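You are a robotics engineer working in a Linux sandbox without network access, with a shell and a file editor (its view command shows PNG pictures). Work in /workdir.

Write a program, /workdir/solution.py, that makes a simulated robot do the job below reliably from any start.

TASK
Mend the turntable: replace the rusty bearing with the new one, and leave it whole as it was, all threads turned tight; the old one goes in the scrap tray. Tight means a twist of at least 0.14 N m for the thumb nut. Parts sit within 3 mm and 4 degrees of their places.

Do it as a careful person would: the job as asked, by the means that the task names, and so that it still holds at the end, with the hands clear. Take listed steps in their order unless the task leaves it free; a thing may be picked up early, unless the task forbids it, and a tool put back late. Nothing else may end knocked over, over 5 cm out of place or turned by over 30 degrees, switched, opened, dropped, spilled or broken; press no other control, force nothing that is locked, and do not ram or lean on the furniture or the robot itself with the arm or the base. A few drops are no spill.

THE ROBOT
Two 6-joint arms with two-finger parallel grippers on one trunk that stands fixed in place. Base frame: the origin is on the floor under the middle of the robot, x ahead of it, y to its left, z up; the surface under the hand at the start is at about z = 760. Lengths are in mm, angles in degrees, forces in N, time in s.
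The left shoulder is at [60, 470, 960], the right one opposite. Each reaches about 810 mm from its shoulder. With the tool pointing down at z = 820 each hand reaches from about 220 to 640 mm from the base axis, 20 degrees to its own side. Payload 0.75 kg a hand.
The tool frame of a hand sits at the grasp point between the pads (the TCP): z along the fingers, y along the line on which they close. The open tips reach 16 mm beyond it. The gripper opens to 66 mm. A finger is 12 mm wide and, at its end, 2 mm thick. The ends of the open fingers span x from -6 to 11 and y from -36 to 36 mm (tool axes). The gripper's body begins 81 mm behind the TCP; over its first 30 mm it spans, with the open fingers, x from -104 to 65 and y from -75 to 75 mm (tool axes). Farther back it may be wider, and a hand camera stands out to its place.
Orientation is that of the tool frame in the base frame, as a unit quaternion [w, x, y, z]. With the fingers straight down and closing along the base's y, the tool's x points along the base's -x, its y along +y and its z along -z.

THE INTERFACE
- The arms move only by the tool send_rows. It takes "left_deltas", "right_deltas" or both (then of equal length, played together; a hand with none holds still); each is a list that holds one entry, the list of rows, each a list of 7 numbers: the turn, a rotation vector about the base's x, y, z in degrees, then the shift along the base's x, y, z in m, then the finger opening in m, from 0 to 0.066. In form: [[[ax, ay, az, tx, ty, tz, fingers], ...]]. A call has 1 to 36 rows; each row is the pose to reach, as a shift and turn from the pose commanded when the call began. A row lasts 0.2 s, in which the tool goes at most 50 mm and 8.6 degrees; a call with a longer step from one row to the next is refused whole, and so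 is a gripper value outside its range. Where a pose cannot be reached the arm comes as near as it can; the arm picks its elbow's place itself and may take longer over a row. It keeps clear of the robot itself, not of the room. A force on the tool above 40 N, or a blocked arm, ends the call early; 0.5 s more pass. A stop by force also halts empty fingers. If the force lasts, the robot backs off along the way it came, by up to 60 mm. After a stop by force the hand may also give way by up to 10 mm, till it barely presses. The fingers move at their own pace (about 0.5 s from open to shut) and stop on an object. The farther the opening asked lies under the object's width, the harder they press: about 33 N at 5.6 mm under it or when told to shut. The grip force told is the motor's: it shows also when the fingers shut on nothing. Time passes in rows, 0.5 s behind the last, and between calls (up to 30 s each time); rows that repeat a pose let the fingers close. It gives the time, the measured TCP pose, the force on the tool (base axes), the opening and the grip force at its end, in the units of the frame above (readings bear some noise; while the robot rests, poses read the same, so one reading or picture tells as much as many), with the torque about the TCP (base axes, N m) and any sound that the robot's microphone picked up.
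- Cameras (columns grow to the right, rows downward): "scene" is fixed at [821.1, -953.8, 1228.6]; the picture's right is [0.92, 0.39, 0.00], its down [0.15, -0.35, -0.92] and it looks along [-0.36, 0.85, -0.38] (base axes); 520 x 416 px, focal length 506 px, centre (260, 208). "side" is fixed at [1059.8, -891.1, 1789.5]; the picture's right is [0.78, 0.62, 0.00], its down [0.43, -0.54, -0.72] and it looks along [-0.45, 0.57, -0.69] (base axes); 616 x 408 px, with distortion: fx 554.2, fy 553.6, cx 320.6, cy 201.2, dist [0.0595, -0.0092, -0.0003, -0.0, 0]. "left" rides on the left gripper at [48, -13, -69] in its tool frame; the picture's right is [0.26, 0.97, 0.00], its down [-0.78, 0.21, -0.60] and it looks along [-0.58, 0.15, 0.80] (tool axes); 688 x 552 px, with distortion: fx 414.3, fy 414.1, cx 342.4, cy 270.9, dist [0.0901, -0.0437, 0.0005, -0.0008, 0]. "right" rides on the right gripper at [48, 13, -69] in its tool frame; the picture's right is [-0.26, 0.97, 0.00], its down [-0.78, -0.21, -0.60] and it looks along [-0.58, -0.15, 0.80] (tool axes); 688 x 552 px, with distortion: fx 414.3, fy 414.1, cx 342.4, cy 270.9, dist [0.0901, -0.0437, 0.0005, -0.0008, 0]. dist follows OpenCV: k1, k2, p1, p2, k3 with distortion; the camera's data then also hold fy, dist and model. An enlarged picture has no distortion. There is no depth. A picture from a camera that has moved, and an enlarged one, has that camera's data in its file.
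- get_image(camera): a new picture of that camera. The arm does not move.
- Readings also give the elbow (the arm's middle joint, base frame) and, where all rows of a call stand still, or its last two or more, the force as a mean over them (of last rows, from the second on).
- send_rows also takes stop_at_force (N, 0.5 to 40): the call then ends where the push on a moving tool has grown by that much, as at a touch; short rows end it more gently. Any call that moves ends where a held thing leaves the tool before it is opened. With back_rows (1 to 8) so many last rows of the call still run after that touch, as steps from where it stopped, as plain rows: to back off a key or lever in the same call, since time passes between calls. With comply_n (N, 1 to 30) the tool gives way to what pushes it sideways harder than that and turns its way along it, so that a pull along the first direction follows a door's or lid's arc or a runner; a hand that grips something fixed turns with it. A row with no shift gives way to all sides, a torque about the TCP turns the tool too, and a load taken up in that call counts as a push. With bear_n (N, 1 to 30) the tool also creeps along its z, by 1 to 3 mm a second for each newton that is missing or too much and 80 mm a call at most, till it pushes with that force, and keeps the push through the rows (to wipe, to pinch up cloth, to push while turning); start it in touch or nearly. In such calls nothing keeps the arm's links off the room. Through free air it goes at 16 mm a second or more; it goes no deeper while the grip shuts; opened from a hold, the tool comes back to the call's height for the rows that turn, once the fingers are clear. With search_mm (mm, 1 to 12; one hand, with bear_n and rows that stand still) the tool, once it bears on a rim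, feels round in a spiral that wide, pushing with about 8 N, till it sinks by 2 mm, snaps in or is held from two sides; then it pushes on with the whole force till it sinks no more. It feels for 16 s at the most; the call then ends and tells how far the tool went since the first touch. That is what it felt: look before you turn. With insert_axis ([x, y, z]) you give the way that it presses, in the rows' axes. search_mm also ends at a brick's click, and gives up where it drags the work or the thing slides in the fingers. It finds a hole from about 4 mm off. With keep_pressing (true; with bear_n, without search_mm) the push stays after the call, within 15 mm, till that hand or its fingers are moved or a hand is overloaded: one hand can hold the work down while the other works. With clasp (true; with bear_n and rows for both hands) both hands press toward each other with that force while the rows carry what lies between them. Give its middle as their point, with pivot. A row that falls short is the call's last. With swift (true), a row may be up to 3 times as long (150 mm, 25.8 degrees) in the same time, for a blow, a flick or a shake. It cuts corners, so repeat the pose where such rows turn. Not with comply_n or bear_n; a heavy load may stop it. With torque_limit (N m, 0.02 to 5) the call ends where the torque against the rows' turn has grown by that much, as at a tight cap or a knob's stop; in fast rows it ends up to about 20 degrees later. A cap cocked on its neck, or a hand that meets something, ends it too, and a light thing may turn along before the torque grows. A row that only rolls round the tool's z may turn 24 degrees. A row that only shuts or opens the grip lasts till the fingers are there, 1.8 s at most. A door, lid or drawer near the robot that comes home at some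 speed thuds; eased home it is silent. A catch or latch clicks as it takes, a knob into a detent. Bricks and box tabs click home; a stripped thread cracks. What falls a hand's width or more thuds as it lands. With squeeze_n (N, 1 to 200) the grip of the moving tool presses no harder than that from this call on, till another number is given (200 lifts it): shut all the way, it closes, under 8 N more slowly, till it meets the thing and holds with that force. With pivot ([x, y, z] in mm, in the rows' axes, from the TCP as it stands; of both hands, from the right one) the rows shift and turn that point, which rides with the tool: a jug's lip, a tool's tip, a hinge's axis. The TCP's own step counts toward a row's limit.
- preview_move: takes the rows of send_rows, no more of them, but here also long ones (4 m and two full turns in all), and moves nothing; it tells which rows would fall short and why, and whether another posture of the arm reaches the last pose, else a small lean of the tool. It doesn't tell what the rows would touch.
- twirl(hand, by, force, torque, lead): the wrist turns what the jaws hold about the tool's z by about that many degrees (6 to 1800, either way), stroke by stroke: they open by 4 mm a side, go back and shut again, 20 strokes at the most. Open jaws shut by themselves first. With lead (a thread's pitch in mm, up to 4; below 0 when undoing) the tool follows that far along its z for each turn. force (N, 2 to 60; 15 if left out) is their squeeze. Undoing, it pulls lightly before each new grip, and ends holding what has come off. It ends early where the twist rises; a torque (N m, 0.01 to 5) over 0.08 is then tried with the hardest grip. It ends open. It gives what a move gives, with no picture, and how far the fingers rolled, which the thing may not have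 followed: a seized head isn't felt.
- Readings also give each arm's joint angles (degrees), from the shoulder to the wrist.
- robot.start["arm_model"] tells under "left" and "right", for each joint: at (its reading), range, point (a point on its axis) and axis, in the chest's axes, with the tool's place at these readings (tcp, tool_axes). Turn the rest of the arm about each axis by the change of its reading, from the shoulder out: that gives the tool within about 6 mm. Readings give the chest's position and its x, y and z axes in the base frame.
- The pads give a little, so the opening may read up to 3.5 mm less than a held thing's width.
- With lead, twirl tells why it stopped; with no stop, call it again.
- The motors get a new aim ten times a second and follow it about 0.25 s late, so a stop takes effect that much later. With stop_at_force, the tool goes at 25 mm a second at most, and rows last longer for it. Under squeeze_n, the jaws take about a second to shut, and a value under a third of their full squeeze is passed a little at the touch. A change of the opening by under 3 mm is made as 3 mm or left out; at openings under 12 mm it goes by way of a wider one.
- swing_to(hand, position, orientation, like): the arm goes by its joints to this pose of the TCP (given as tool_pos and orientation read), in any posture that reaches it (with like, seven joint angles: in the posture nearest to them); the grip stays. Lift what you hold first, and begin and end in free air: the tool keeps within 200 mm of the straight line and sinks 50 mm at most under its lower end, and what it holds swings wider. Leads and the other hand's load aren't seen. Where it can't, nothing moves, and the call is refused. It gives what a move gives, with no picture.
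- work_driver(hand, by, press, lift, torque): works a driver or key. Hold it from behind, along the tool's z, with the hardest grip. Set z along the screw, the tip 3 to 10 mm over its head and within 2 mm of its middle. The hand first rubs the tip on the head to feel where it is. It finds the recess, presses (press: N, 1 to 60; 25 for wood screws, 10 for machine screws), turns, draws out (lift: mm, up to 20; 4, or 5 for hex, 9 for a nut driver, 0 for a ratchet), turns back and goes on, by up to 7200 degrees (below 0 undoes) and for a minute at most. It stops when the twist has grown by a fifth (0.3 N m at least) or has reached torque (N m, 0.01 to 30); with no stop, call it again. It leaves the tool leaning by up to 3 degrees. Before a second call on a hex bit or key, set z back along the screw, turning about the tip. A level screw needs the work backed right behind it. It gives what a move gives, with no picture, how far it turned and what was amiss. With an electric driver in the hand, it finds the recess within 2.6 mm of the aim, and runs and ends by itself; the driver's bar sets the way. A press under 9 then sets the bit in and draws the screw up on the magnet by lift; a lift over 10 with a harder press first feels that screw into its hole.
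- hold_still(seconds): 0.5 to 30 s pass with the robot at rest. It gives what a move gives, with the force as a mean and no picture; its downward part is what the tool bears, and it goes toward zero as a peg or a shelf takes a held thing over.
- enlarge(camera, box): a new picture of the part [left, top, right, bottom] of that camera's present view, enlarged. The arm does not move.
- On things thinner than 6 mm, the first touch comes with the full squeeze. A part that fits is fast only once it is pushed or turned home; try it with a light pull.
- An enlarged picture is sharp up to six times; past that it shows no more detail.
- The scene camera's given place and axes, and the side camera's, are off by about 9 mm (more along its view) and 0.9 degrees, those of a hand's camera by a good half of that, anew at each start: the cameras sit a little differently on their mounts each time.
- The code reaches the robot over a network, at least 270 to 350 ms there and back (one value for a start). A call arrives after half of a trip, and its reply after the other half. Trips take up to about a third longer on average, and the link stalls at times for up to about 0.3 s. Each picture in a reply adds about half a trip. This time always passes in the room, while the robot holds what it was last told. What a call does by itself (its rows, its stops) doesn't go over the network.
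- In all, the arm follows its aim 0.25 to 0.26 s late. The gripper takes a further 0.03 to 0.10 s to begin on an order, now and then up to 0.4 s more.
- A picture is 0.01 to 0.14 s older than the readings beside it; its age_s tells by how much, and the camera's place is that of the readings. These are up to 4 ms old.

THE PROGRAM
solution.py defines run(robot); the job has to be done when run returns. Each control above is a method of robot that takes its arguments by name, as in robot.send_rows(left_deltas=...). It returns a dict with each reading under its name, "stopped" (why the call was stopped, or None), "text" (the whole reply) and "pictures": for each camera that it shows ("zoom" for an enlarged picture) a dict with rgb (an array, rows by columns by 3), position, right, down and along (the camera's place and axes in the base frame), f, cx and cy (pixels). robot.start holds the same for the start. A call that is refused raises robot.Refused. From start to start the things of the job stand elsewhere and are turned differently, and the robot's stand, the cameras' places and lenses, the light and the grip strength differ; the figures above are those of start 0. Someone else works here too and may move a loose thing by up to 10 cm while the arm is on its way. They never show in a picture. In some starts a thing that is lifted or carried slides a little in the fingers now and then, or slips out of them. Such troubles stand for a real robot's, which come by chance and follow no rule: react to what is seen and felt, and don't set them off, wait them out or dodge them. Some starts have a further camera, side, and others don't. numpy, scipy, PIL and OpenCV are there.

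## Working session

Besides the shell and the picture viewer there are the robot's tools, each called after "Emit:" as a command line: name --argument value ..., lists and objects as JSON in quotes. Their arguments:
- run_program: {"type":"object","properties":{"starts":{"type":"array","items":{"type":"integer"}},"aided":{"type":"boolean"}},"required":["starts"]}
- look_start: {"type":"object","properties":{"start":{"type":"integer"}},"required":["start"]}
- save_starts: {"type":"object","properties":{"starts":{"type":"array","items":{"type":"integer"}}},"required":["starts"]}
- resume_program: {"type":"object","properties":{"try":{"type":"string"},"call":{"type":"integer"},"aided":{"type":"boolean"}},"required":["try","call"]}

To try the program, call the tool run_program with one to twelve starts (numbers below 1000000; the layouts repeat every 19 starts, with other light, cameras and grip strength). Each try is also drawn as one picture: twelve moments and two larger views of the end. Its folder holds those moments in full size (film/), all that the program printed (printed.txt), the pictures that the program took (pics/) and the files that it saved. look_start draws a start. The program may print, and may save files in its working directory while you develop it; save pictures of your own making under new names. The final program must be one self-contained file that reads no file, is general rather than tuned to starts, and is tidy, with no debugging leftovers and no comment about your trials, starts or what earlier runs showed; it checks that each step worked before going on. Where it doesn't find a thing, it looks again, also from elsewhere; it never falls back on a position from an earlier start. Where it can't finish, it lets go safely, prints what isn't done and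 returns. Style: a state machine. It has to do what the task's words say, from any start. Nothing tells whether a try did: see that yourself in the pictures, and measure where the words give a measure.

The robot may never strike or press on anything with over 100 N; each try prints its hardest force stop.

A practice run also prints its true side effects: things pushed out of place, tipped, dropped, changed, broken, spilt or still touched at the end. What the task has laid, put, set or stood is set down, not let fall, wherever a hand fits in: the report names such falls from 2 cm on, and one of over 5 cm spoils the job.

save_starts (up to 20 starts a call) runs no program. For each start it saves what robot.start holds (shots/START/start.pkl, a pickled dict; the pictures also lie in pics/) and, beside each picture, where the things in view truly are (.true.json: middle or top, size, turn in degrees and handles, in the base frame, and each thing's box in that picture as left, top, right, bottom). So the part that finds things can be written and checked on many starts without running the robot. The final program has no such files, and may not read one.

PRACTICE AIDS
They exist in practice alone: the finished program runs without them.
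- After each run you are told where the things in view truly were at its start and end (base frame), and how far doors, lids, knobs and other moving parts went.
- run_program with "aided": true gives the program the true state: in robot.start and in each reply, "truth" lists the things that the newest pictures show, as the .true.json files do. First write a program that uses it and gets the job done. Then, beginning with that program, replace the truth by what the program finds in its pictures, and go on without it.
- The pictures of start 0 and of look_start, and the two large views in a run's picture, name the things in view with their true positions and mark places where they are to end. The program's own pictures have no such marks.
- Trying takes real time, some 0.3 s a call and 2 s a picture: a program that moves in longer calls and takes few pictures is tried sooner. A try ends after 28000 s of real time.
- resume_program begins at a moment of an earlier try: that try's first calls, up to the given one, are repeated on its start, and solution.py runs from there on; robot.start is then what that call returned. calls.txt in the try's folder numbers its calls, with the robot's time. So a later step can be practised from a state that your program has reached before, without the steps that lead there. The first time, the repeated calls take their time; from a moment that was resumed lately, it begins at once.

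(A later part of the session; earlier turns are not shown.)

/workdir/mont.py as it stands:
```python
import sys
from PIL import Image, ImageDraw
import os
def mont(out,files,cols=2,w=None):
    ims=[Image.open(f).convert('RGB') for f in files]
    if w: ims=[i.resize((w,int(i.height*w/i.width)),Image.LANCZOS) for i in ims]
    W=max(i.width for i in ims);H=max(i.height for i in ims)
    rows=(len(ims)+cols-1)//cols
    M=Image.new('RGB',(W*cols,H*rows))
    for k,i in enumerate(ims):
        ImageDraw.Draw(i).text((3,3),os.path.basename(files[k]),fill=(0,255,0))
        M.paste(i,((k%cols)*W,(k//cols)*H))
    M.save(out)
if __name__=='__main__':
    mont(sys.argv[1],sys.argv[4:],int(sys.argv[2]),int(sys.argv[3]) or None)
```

```bash
cd /workdir && cat e10.py; echo ------; cat e11.py; echo -----; cat e12.py; ls runs/016_start8/pics | head -100; cat an2.py
```

```text
def rep(tag,T=None,L=None):
    L=L or STATE['L'];k=L.side+'_'
    print(tag,'t',L.reply.get('t'),'p',L.pose.p,'err',err(L,T) if T else '','w',L.opening,'gf',L.grip_force,'F',L.reply[k+'contact_force'],'M',L.reply[k+'moment'],'J6 %.1f lead %.2f'%(L.q[5],L.aim[5]-L.q[5]))
def tr(robot,*names):
    r=robot.get_image(camera='scene')
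    for n in names:
        t=truth(r,n)
        if t: print('   T',n,t['centre'],'tilt',t.get('tilt'),'yaw',t.get('yaw'))
def main(robot):
    L=Arm(robot,'left');R=Arm(robot,'right');c=tpos(robot.start,'wooden bat');b=np.array(truth(robot.start,'repair board')['centre'])
    STATE.update(L=L,R=R,c=c,b=b)
    R.move(Pose([260,-190,1080],pointing_down(0)))
    L.move(Pose(at_height(c+[-40,90,0],1000),pointing_down(-30,-10)))
    v1=L.look();L.set_grip(30);v2=L.look();L.set_grip(61)
    print('mount',L.fit_mount([v1,v2]),L.mount.p,turn_vector(L.mount.R@L.stated_mount.R.T))
    place=None;g=Pose(c)
    for d,yaw,lean in (([-50,0,90],0,0),([0,70,80],-90,0),([0,0,60],-45,0)):
        L.move(Pose(c+d,pointing_down(yaw,lean)));v=L.look_past_fingers()
        s=search(v,BAT,g,25,12,5)
        g=L.calibrate(v,s.pose,878,place);place=g.p;print('   ',g.p,g.axis,L.offsets)
    yaw=-20;Rg=pointing_down(yaw)
    def batgrip(centre,depth): return Pose(centre+Rg@[-2.9,50.5,depth-TIP],Rg)
    L.move(batgrip(place,-25));v=L.look_past_fingers();s=search(v,BAT,g,5,3,2);g=L.calibrate(v,s.pose,878,place);print(s.pose.p,g.p)
    for d in (-5,7):
        T=batgrip(place,d);print(L.settle(T,0.8));rep('down',T)
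    L.set_grip(0,2);rep('shut',T);L.load,L.load_centre=3.8,np.array([2.9,-50,20])
    for d in (0,-10,-35):
        T=batgrip(place,d);L.hop(T,False);rep('up',T)
    rest=np.array([b[0]+70,b[1]+235,795+22])+at_height(place-c,0)
    L.move(batgrip(at_height(rest,915),0))
    T=batgrip(rest,-3);L.move(T,15);rep('over',T);L.settle(T,1);rep('over',T)
    T=batgrip(rest,10);L.hop(T,False);rep('set',T);L.load=0;L.relax();L.set_grip(64,2);rep('open')
    L.move(batgrip(rest,-90),15)
    STATE['place']=place;STATE['rest']=rest
    L.set_grip(36);Rg=pointing_down(-45-160)
    L.move(Pose(at_height(place,930),pointing_down(-45)));L.roll(-160,36)
    L.move(Pose(at_height(place,900),Rg));z=884.5
    snapshot(robot,'over nut')
    for k in range(13):
        T=Pose(at_height(place,z),Rg);print(L.settle(T,0.8),robot.calls);rep('nut',T)
        z0=L.pose.p[2];L.roll(165,0);rep('rolled');z1=L.pose.p[2];print('rise',z1-z0);z+=1.13
        if k>3:
            snapshot(robot,'rolled %d'%k);L.hop(L.pose.shifted([0,0,4]),False);rep('pull')
        tr(robot,'thumb nut','turntable foot')
        if k>3: L.look()
        if L.pose.p[2]-z1>1.5: break
        L.relax();L.roll(-160,35)
    snapshot(robot,'nut free')
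------
def rep(tag,T=None,L=None):
    L=L or STATE['L'];k=L.side+'_'
    print(tag,'t',L.reply.get('t'),'p',L.pose.p,'err',err(L,T) if T else '','w',L.opening,'gf',L.grip_force,'F',L.reply[k+'contact_force'],'M',L.reply[k+'moment'],'J6 %.1f lead %.2f'%(L.q[5],L.aim[5]-L.q[5]))
def tr(robot,*names):
    r=robot.get_image(camera='scene')
    for n in names:
        t=truth(r,n)
        if t: print('   T',n,t['centre'],'tilt',t.get('tilt'),'yaw',t.get('yaw'))
def main(robot):
    L=STATE['L'];place=STATE['place'];Rg=pointing_down(-45-160);z=884.5+5*1.13
    for k in range(5,13):
        L.relax();L.roll(-160,35);tr(robot,'thumb nut','turntable foot');L.look()
        T=Pose(at_height(place,z),Rg);print(L.settle(T,0.8),robot.calls);rep('nut',T)
        z0=L.pose.p[2];L.roll(165,0);rep('rolled');z1=L.pose.p[2];print('rise',z1-z0);z+=1.0
        tr(robot,'thumb nut','turntable foot');snapshot(robot,'rolled %d'%k)
        if z1-z0<0.3 and k>6: break
-----
def rep(tag,T=None,L=None):
    L=L or STATE['L'];k=L.side+'_'
    print(tag,'t',L.reply.get('t'),'p',L.pose.p,'err',err(L,T) if T else '','w',L.opening,'gf',L.grip_force,'F',L.reply[k+'contact_force'],'M',L.reply[k+'moment'],'J6 %.1f lead %.2f'%(L.q[5],L.aim[5]-L.q[5]))
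def tr(robot,*names):
    r=robot.get_image(camera='scene')
    for n in names:
        t=truth(r,n)
        if t: print('   T',n,t['centre'],'tilt',t.get('tilt'),'yaw',t.get('yaw'))
def views(L,p,ds):
    for d,yaw in ds:
        L.move(Pose(p+d,pointing_down(yaw)));L.look()
def main(robot):
    L=STATE['L'];place=STATE['place'];b=STATE['b'];c=STATE['c'];G=at_height(place-c,0)
    L.look();L.hop(L.pose.shifted([0,0,10]),False);rep('lift');L.look();L.hop(L.pose.shifted([0,0,10]));L.look();L.roll(0,0)
    Rg=pointing_down(-45);spot=np.array([b[0]-20,b[1]+135,770])+G
    hold=L.pose.p[2]-20-2  
    L.move(Pose(at_height(spot,915),Rg));L.look();L.move(Pose(at_height(spot,800),Rg));L.look()
    T=Pose(at_height(spot,789),Rg);L.settle(T,1);rep('nut set',T);L.hop(L.pose.shifted([0,0,-3]),False);rep('nut set',T);tr(robot,'thumb nut');L.relax();L.set_grip(40);L.look()
    L.move(Pose(at_height(spot,830),Rg));L.look();L.move(Pose(at_height(spot,930),Rg));L.set_grip(56);tr(robot,'thumb nut');STATE['nut']=spot
    views(L,place,[([-50,0,60],0),([0,0,30],-45)])
    for z in (890,874.5):
        T=Pose(at_height(place,z)+Rg@[-2.9,0,0],Rg);print(L.settle(T,0.7));rep('plate',T)
    L.look();L.set_grip(0);rep('shut',T);snapshot(robot,'plate gripped');L.look();L.load=2.5;L.load_centre=np.zeros(3)
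    P=L.pose
    for z in (5,15,30,45,60,75):
        T=P.shifted([0,0,z]);L.hop(T,False);rep('up',T);tr(robot,'turntable plate','turntable foot','rusty bearing')
    L.look();spot=np.array([b[0]-75,b[1]+225,770])+G;STATE['plate']=spot
    L.move(Pose(at_height(spot,950),Rg));L.move(Pose(at_height(spot,835),Rg));L.look()
    T=Pose(at_height(spot,829),Rg);L.settle(T,1);rep('over',T);T=Pose(at_height(spot,821),Rg);L.hop(T,False);rep('set',T);L.load=0;L.relax();L.set_grip(56)
    L.move(Pose(at_height(spot,870),Rg));L.look();L.move(Pose(at_height(spot,930),Rg));tr(robot,'turntable plate');snapshot(robot,'plate down')
    views(L,place,[([-50,0,50],0),([0,60,30],-90),([0,0,20],-45),([0,0,-15],-45)])
    for z in (845,828.5):
        T=Pose(at_height(place,z)+Rg@[-2.9,0,0],Rg);print(L.settle(T,0.7));rep('bearing',T)
    L.look();L.set_grip(0);rep('shut',T);snapshot(robot,'bearing gripped');L.look();L.load=0.5
    P=L.pose
    for z in (4,12,25,40,55,70,85):
        T=P.shifted([0,0,z]);L.hop(T,False);rep('up',T);tr(robot,'turntable foot','rusty bearing');L.look()
    snapshot(robot,'bearing off')
    views(L,place,[([0,25,35],-45),([-30,0,30],0)])
127_scene.json
127_scene.png
128_left.json
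128_left.png
130_left.json
130_left.png
132_left.json
132_left.png
135_left.json
135_left.png
138_left.json
138_left.png
149_scene.json
149_scene.png
152_left.json
152_left.png
154_left.json
154_left.png
157_scene.json
157_scene.png
159_left.json
159_left.png
161_left.json
161_left.png
177_left.json
177_left.png
180_left.json
180_left.png
182_scene.json
182_scene.png
184_scene.json
184_scene.png
186_scene.json
186_scene.png
188_scene.json
188_scene.png
190_scene.json
190_scene.png
192_scene.json
192_scene.png
193_left.json
193_left.png
196_left.json
196_left.png
205_left.json
205_left.png
207_scene.json
207_scene.png
209_left.json
209_left.png
211_left.json
211_left.png
213_left.json
213_left.png
215_left.json
215_left.png
220_left.json
220_left.png
222_left.json
222_left.png
224_scene.json
224_scene.png
225_left.json
225_left.png
227_scene.json
227_scene.png
228_left.json
228_left.png
230_scene.json
230_scene.png
231_left.json
231_left.png
233_scene.json
233_scene.png
234_left.json
234_left.png
236_scene.json
236_scene.png
237_left.json
237_left.png
239_scene.json
239_scene.png
240_left.json
240_left.png
242_scene.json
242_scene.png
243_left.json
243_left.png
245_left.json
245_left.png
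247_left.json
247_left.png
from dev import *
def mount0(sg): 
    R=Rotation.from_matrix(np.array([[0.26*sg,0.97,0],[-0.78,0.21*sg,-0.6],[-0.58,0.15*sg,0.8]]).T).as_matrix()
    return Pose([48,-13*sg,-69],R)
def seg(a,b,n):
    t=(np.arange(n)+0.5)[:,None]/n;return a+t*(b-a),np.tile(unit(b-a),(n,1))
def finger(w,s):
    xa,xb,th,dx1,dy1,dx2,dy2,y0,za=s;P=[];T=[]
    for k in(-1,1):
        A=np.array([xa,w/2+y0,16+za]);B=np.array([xb,w/2+y0,16]);A2=A+[0,th,0]
        for a,b,n in((A2+[dx1*.05,dy1*.05,-1.5],A2+[dx1,dy1,-30],20),(A+(B-A)*.15,B+(A-B)*.15,10),(B+[dx2*.05,dy2*.05,-1.5],B+[dx2,dy2,-30],20)):
            p,t=seg(a,b,n);P.append(p*[1,k,1]);T.append(t*[1,k,1])
    return np.vstack(P),np.vstack(T)
def multi_fit(items,x,spread,reaches,prior=None):
    prior=x.copy() if prior is None else prior;K=np.diag(1/np.square(spread))
    for reach in reaches:
        S=[];O=[];TR=[]
        for v,shape in items:
            p,t=shape(x);u,n=v.outline(p,t);o,st=v.edges_near(u,n,reach);tr=st**2/(st**2+16)*(st>1.5)*v.shows(u)[:,None]*np.sqrt(st/(st[:,:1]+1e-6))
            S.append(np.stack([((v.pixels(shape(x+d)[0])-u)*n).sum(1)/0.01 for d in 0.01*np.eye(len(x))],1));O.append(o);TR.append(tr)
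        S=np.vstack(S);O=np.vstack(O);TR=np.vstack(TR);ch=np.zeros(len(x))
        for sc in np.geomspace(0.6*reach,max(0.6,0.2*reach),8):
            m=O-(S@ch)[:,None];w=TR/(1+(m/sc)**2)**2;pk=np.arange(len(m)),w.argmax(1);m,w=m[pk],w[pk]
            H=S.T@(w[:,None]*S)+K;ch+=np.linalg.solve(H,S.T@(w*m)+K@(prior-x-ch))
        x=x+ch
    ok=TR[pk]>0.15
    print('inl',(np.abs(m[ok])<1.2).mean().round(2),'med',np.median(np.abs(m[ok])).round(2))
    return x,np.sqrt(np.diag(np.linalg.inv(H)))*0.4
if __name__=='__main__':
  for run in ('runs/005_start9','runs/005_start3','runs/005_start13'):
    L,P=loadrun(run)
    for side,sg in(('left',1),('right',-1)):
        E=[e for e in P if e['side']==side and e['tag']=='fing']
        ms=[Pose(e['p'],e['R']).inverse()*e['view'].stated for e in P if e['side']==side];print('stated mount',np.mean([m.p for m in ms],0),np.mean([turn_vector(mount0(sg).R.T@m.R) for m in ms],0))
        M=mount0(sg);s0=np.array([5,-4,1.3,10,7,-8,0,0,0.])
        g=np.stack(np.meshgrid(*[np.arange(-12,12.1,1)]*3),-1).reshape(-1,3);sc=0
        for e in E:
            p,t=finger(e['w'],s0);sc=sc+e['view'].agreement((p[None,::2]-M.p-g[:,None])@M.R,t[None,::2]@M.R,4)
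        x=np.r_[g[sc.argmax()],0,0,0,s0]
        def mk(w):
            def sh(x):
                p,t=finger(w,x[6:]);C=Pose(M.p+x[:3],turn(x[3:6])@M.R);return C.to_inner(p),t@C.R
            return sh
        items=[(e['view'],mk(e['w'])) for e in E]
        x,sd=multi_fit(items,x,np.r_[[20]*3,[.4]*3,.01,5,.2,5,5,5,1,1,.3],(30,20,10,5,3,2,2));print(side,[e['w'] for e in E],x)
        if run.endswith('9') and sg>0: tile([draw(v,[s(x)[0]]) for v,s in items[::2]],2,'tmp/a.png')
```

```bash
cd /workdir && cat runs/016_start8/printed.txt | cut -c1-220 | head -120; ls shots/0 shots/0/pics; cat shots/0/pics/*scene.true.json | head -80
```

```text
lift t 177.8 p [436.74  82.03 904.1 ] err  w 26.2 gf 32.0 F [0.0, -0.3, -7.5] M [-0.16, -0.25, 0.0] J6 165.0 lead -0.06
nut set t 196.2 p [386.02 189.38 791.35] err [ 2.04 -0.9   2.35 -0.28 -0.49  0.12] w 26.2 gf 31.8 F [4.2, -0.8, 13.4] M [-0.19, -0.14, -0.05] J6 -3.2 lead 0.29
nut set t 197.3 p [386.16 189.24 791.25] err [ 2.18 -1.04  2.25 -0.33 -0.54  0.22] w 26.2 gf 31.6 F [1.5, 0.1, 20.3] M [0.35, 0.25, -0.19] J6 -3.1 lead 0.19
   T thumb nut [385.0, 180.0, 776.0] tilt 0 yaw 86.0
   T thumb nut [385.0, 180.0, 776.0] tilt 0 yaw 86.0
True
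plate t 220.2 p [438.85  79.41 888.82] err [-0.17  0.17 -1.18  0.25  0.02 -0.07] w 56.2 gf 0.1 F [18.2, -18.2, 0.2] M [0.08, 0.22, -0.01] J6 1.7 lead 0.36
False
plate t 229.4 p [437.55  79.89 873.15] err [-1.48  0.66 -1.35  0.05  0.27 -0.16] w 56.2 gf 0.0 F [-0.2, -0.6, 3.6] M [-0.01, -0.14, 0.02] J6 1.5 lead -0.06
shut t 231.6 p [437.31  80.95 872.63] err [-1.71  1.72 -1.87  0.4   0.58 -0.11] w 41.5 gf 31.8 F [-13.1, 11.8, 0.3] M [-0.26, -0.36, 0.03] J6 1.5 lead -0.06
[call 147] plate gripped
up t 233.3 p [437.26  81.02 875.71] err [-0.07  0.49 -1.7   0.22  0.13  0.  ] w 41.5 gf 32.2 F [-1.1, -0.7, -10.9] M [-0.15, -0.27, 0.0] J6 1.5 lead -0.06
   T turntable plate [433.0, 73.0, 847.0] tilt 0 yaw -109.0
   T turntable foot [434.0, 73.0, 824.0] tilt 0 yaw -108.0
   T rusty bearing [434.0, 72.0, 816.0] tilt 0 yaw -108.0
up t 235.0 p [437.64  81.11 885.55] err [ 0.31  0.58 -1.86  0.26  0.2   0.05] w 41.5 gf 32.2 F [-1.5, 0.9, -11.0] M [-0.15, -0.29, -0.02] J6 1.5 lead -0.06
   T turntable plate [433.0, 73.0, 856.0] tilt 0 yaw -109.0
   T turntable foot [434.0, 73.0, 824.0] tilt 0 yaw -108.0
   T rusty bearing [434.0, 72.0, 816.0] tilt 0 yaw -108.0
up t 236.7 p [437.46  80.99 900.19] err [ 0.14  0.46 -2.23  0.07  0.15  0.07] w 41.5 gf 31.9 F [0.2, 1.0, -12.1] M [-0.18, -0.27, 0.07] J6 1.5 lead -0.06
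   T turntable plate [433.0, 73.0, 871.0] tilt 0 yaw -109.0
   T turntable foot [434.0, 73.0, 824.0] tilt 0 yaw -108.0
   T rusty bearing [434.0, 72.0, 816.0] tilt 0 yaw -108.0
up t 238.4 p [437.21  81.14 915.44] err [-0.12  0.61 -1.97  0.33  0.12 -0.15] w 41.5 gf 32.0 F [0.3, 1.4, -10.8] M [-0.27, -0.1, 0.02] J6 1.4 lead 0.04
   T turntable plate [433.0, 73.0, 886.0] tilt 0 yaw -109.0
   T turntable foot [434.0, 73.0, 824.0] tilt 0 yaw -108.0
   T rusty bearing [434.0, 72.0, 816.0] tilt 0 yaw -108.0
up t 240.1 p [437.1   80.04 931.47] err [-0.23 -0.49 -0.94  0.37  0.15 -0.04] w 41.5 gf 32.6 F [-0.9, 1.9, -9.8] M [-0.12, -0.26, -0.03] J6 1.6 lead 0.15
   T turntable plate [433.0, 72.0, 902.0] tilt 0 yaw -109.0
   T turntable foot [434.0, 73.0, 824.0] tilt 0 yaw -108.0
   T rusty bearing [434.0, 72.0, 816.0] tilt 0 yaw -108.0
up t 241.8 p [437.46  80.38 944.56] err [ 0.13 -0.16 -2.85  0.15  0.2   0.08] w 41.5 gf 31.8 F [-1.0, -0.2, -10.9] M [-0.17, -0.3, 0.02] J6 1.6 lead -0.32
   T turntable plate [433.0, 72.0, 916.0] tilt 0 yaw -109.0
   T turntable foot [434.0, 73.0, 824.0] tilt 0 yaw -108.0
   T rusty bearing [434.0, 72.0, 816.0] tilt 0 yaw -108.0
over t 251.4 p [328.71 280.66 828.68] err [-0.27  0.37 -0.32 -0.04  0.01 -0.12] w 41.5 gf 32.2 F [2.0, -0.9, 1.5] M [-0.05, 0.03, -0.03] J6 -9.2 lead 0.54
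set t 252.5 p [329.48 279.13 822.01] err [ 0.51 -1.16  1.01 -0.05 -0.13  0.01] w 41.5 gf 32.2 F [2.9, 0.1, 3.0] M [0.07, 0.26, 0.03] J6 -8.8 lead 0.20
   T turntable plate [331.0, 270.0, 792.0] tilt 0 yaw -109.0
[call 174] plate down
True
bearing t 273.8 p [438.51  79.31 844.11] err [-0.51  0.08 -0.89  0.15  0.06  0.04] w 55.6 gf 0.2 F [18.0, -18.7, -2.0] M [0.2, 0.11, -0.06] J6 1.8 lead 0.28
True
bearing t 275.1 p [438.77  79.18 828.16] err [-0.25 -0.05 -0.34  0.06 -0.03 -0.05] w 55.6 gf 0.1 F [3.6, -3.5, 4.5] M [0.23, 0.17, -0.01] J6 1.7 lead -0.14
shut t 277.2 p [438.83  79.45 827.05] err [-0.19  0.21 -1.45  0.04 -0.02 -0.01] w 33.9 gf 32.1 F [3.2, -4.9, 7.7] M [0.31, 0.26, -0.04] J6 1.7 lead -0.14
[call 187] bearing gripped
up t 278.9 p [438.53  80.09 829.61] err [-0.12  0.83 -1.19  0.14  0.12  0.02] w 33.9 gf 31.8 F [-1.2, 1.3, -9.1] M [-0.15, -0.25, -0.02] J6 1.7 lead -0.10
   T turntable foot [434.0, 73.0, 824.0] tilt 0 yaw -108.0
   T rusty bearing [433.0, 73.0, 819.0] tilt 0 yaw -108.0
up t 281.2 p [438.46  80.13 837.69] err [-0.19  0.87 -1.11  0.07  0.05  0.02] w 33.9 gf 32.2 F [-1.1, 1.1, -8.9] M [-0.22, -0.26, 0.02] J6 1.7 lead -0.10
   T turntable foot [434.0, 73.0, 824.0] tilt 0 yaw -108.0
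   T rusty bearing [433.0, 73.0, 827.0] tilt 0 yaw -108.0
up t 283.4 p [438.59  79.94 851.31] err [-0.06  0.68 -0.49  0.1   0.08  0.01] w 33.9 gf 31.9 F [-2.0, 1.1, -9.5] M [-0.17, -0.2, 0.01] J6 1.7 lead -0.10
   T turntable foot [434.0, 73.0, 824.0] tilt 0 yaw -108.0
   T rusty bearing [433.0, 73.0, 840.0] tilt 0 yaw -108.0
up t 285.6 p [439.12  80.14 865.6 ] err [ 0.48  0.88 -1.2   0.1   0.1   0.07] w 33.9 gf 32.3 F [-1.7, 1.2, -8.9] M [-0.2, -0.22, -0.02] J6 1.7 lead -0.10
   T turntable foot [434.0, 73.0, 824.0] tilt 0 yaw -108.0
   T rusty bearing [434.0, 73.0, 855.0] tilt 0 yaw -108.0
up t 287.9 p [438.79  80.34 881.43] err [ 0.15  1.08 -0.37  0.35  0.07 -0.05] w 33.9 gf 32.2 F [-0.5, 1.6, -8.5] M [-0.16, -0.23, -0.01] J6 1.7 lead -0.10
   T turntable foot [434.0, 73.0, 824.0] tilt 0 yaw -108.0
   T rusty bearing [433.0, 73.0, 871.0] tilt 0 yaw -108.0
up t 290.1 p [438.55  80.7  896.22] err [-0.1   1.44 -0.58  0.12 -0.04  0.01] w 33.9 gf 31.8 F [-1.8, 1.6, -8.2] M [-0.16, -0.27, 0.0] J6 1.7 lead -0.09
   T turntable foot [434.0, 73.0, 824.0] tilt 0 yaw -108.0
   T rusty bearing [433.0, 74.0, 885.0] tilt 0 yaw -108.0
up t 292.4 p [438.54  80.35 910.99] err [-0.11  1.09 -0.81  0.06 -0.09 -0.01] w 33.9 gf 32.1 F [-1.6, 1.1, -8.0] M [-0.09, -0.25, -0.01] J6 1.7 lead -0.09
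   T turntable foot [434.0, 73.0, 824.0] tilt 0 yaw -108.0
   T rusty bearing [433.0, 74.0, 900.0] tilt 0 yaw -108.0
[call 209] bearing off
shots/0:
pics
start.pkl

shots/0/pics:
000_left.json
000_left.png
000_left.true.json
000_right.json
000_right.png
000_right.true.json
000_scene.json
000_scene.png
000_scene.true.json
000_side.json
000_side.png
000_side.true.json
{"time_s": 0.0, "things": [{"name": "turntable foot", "centre": [419.0, 77.0, 824.0], "size": [124.0, 124.0, 107.0], "yaw": -111.0, "tilt": 0, "foot_top_z": [770.0, 877.0], "box": [245, 185, 297, 211]}, {"name": "new bearing", "centre": [366.0, -64.0, 776.0], "size": [35.0, 35.0, 11.0], "yaw": -105.0, "tilt": 0, "foot_top_z": [770.0, 781.0], "box": [216, 212, 233, 223]}, {"name": "turntable plate", "centre": [419.0, 77.0, 843.0], "size": [112.0, 112.0, 44.0], "yaw": -111.0, "tilt": 0, "foot_top_z": [821.0, 865.0], "box": [262, 177, 281, 183]}, {"name": "wooden bat", "centre": [419.0, 77.0, 867.0], "size": [156.0, 156.0, 22.0], "yaw": -111.0, "tilt": 0, "foot_top_z": [856.0, 878.0], "box": [238, 147, 306, 177]}, {"name": "thumb nut", "centre": [419.0, 77.0, 872.0], "size": [28.0, 28.0, 12.0], "yaw": -111.0, "tilt": 0, "foot_top_z": [866.0, 878.0], "box": [265, 155, 278, 160]}, {"name": "rusty bearing", "centre": [419.0, 77.0, 816.0], "size": [35.0, 35.0, 11.0], "yaw": -111.0, "tilt": 0, "foot_top_z": [810.0, 821.0], "box": [264, 182, 279, 187]}, {"name": "whirler scrap", "top": [462.0, -91.0, 774.0], "size": [114.0, 94.0], "yaw": -92.0}, {"name": "scrap tray", "centre": [462.0, -91.0, 783.0], "size": [120.0, 100.0, 26.0], "yaw": -92.0, "tilt": 0, "foot_top_z": [770.0, 796.0], "box": [227, 207, 293, 247]}, {"name": "repair board", "centre": [410.0, 136.0, 778.0], "size": [620.0, 280.0, 35.0], "yaw": -92.0, "tilt":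 0, "foot_top_z": [760.0, 795.0], "box": [191, 153, 363, 262]}, {"name": "turntable leaflet", "centre": [379.0, -419.0, 893.0], "size": [420.0, 193.0, 265.0], "yaw": -88.0, "tilt": 0, "foot_top_z": [760.0, 1025.0], "box": [0, 121, 240, 416]}]}
```

```bash
cd /workdir/runs/016_start8/pics && python3 /workdir/mont.py /workdir/tmp/a.png 3 620 128_left.png 132_left.png 135_left.png 152_left.png 154_left.png 159_left.png 161_left.png 177_left.png 180_left.png && python3 /workdir/mont.py /workdir/tmp/b.png 3 620 193_left.png 196_left.png 205_left.png 209_left.png 211_left.png 213_left.png 215_left.png 220_left.png 222_left.png && python3 /workdir/mont.py /workdir/tmp/c.png 3 620 225_left.png 228_left.png 231_left.png 234_left.png 237_left.png 240_left.png 243_left.png 245_left.png 247_left.png
```

```text
(no output)
```

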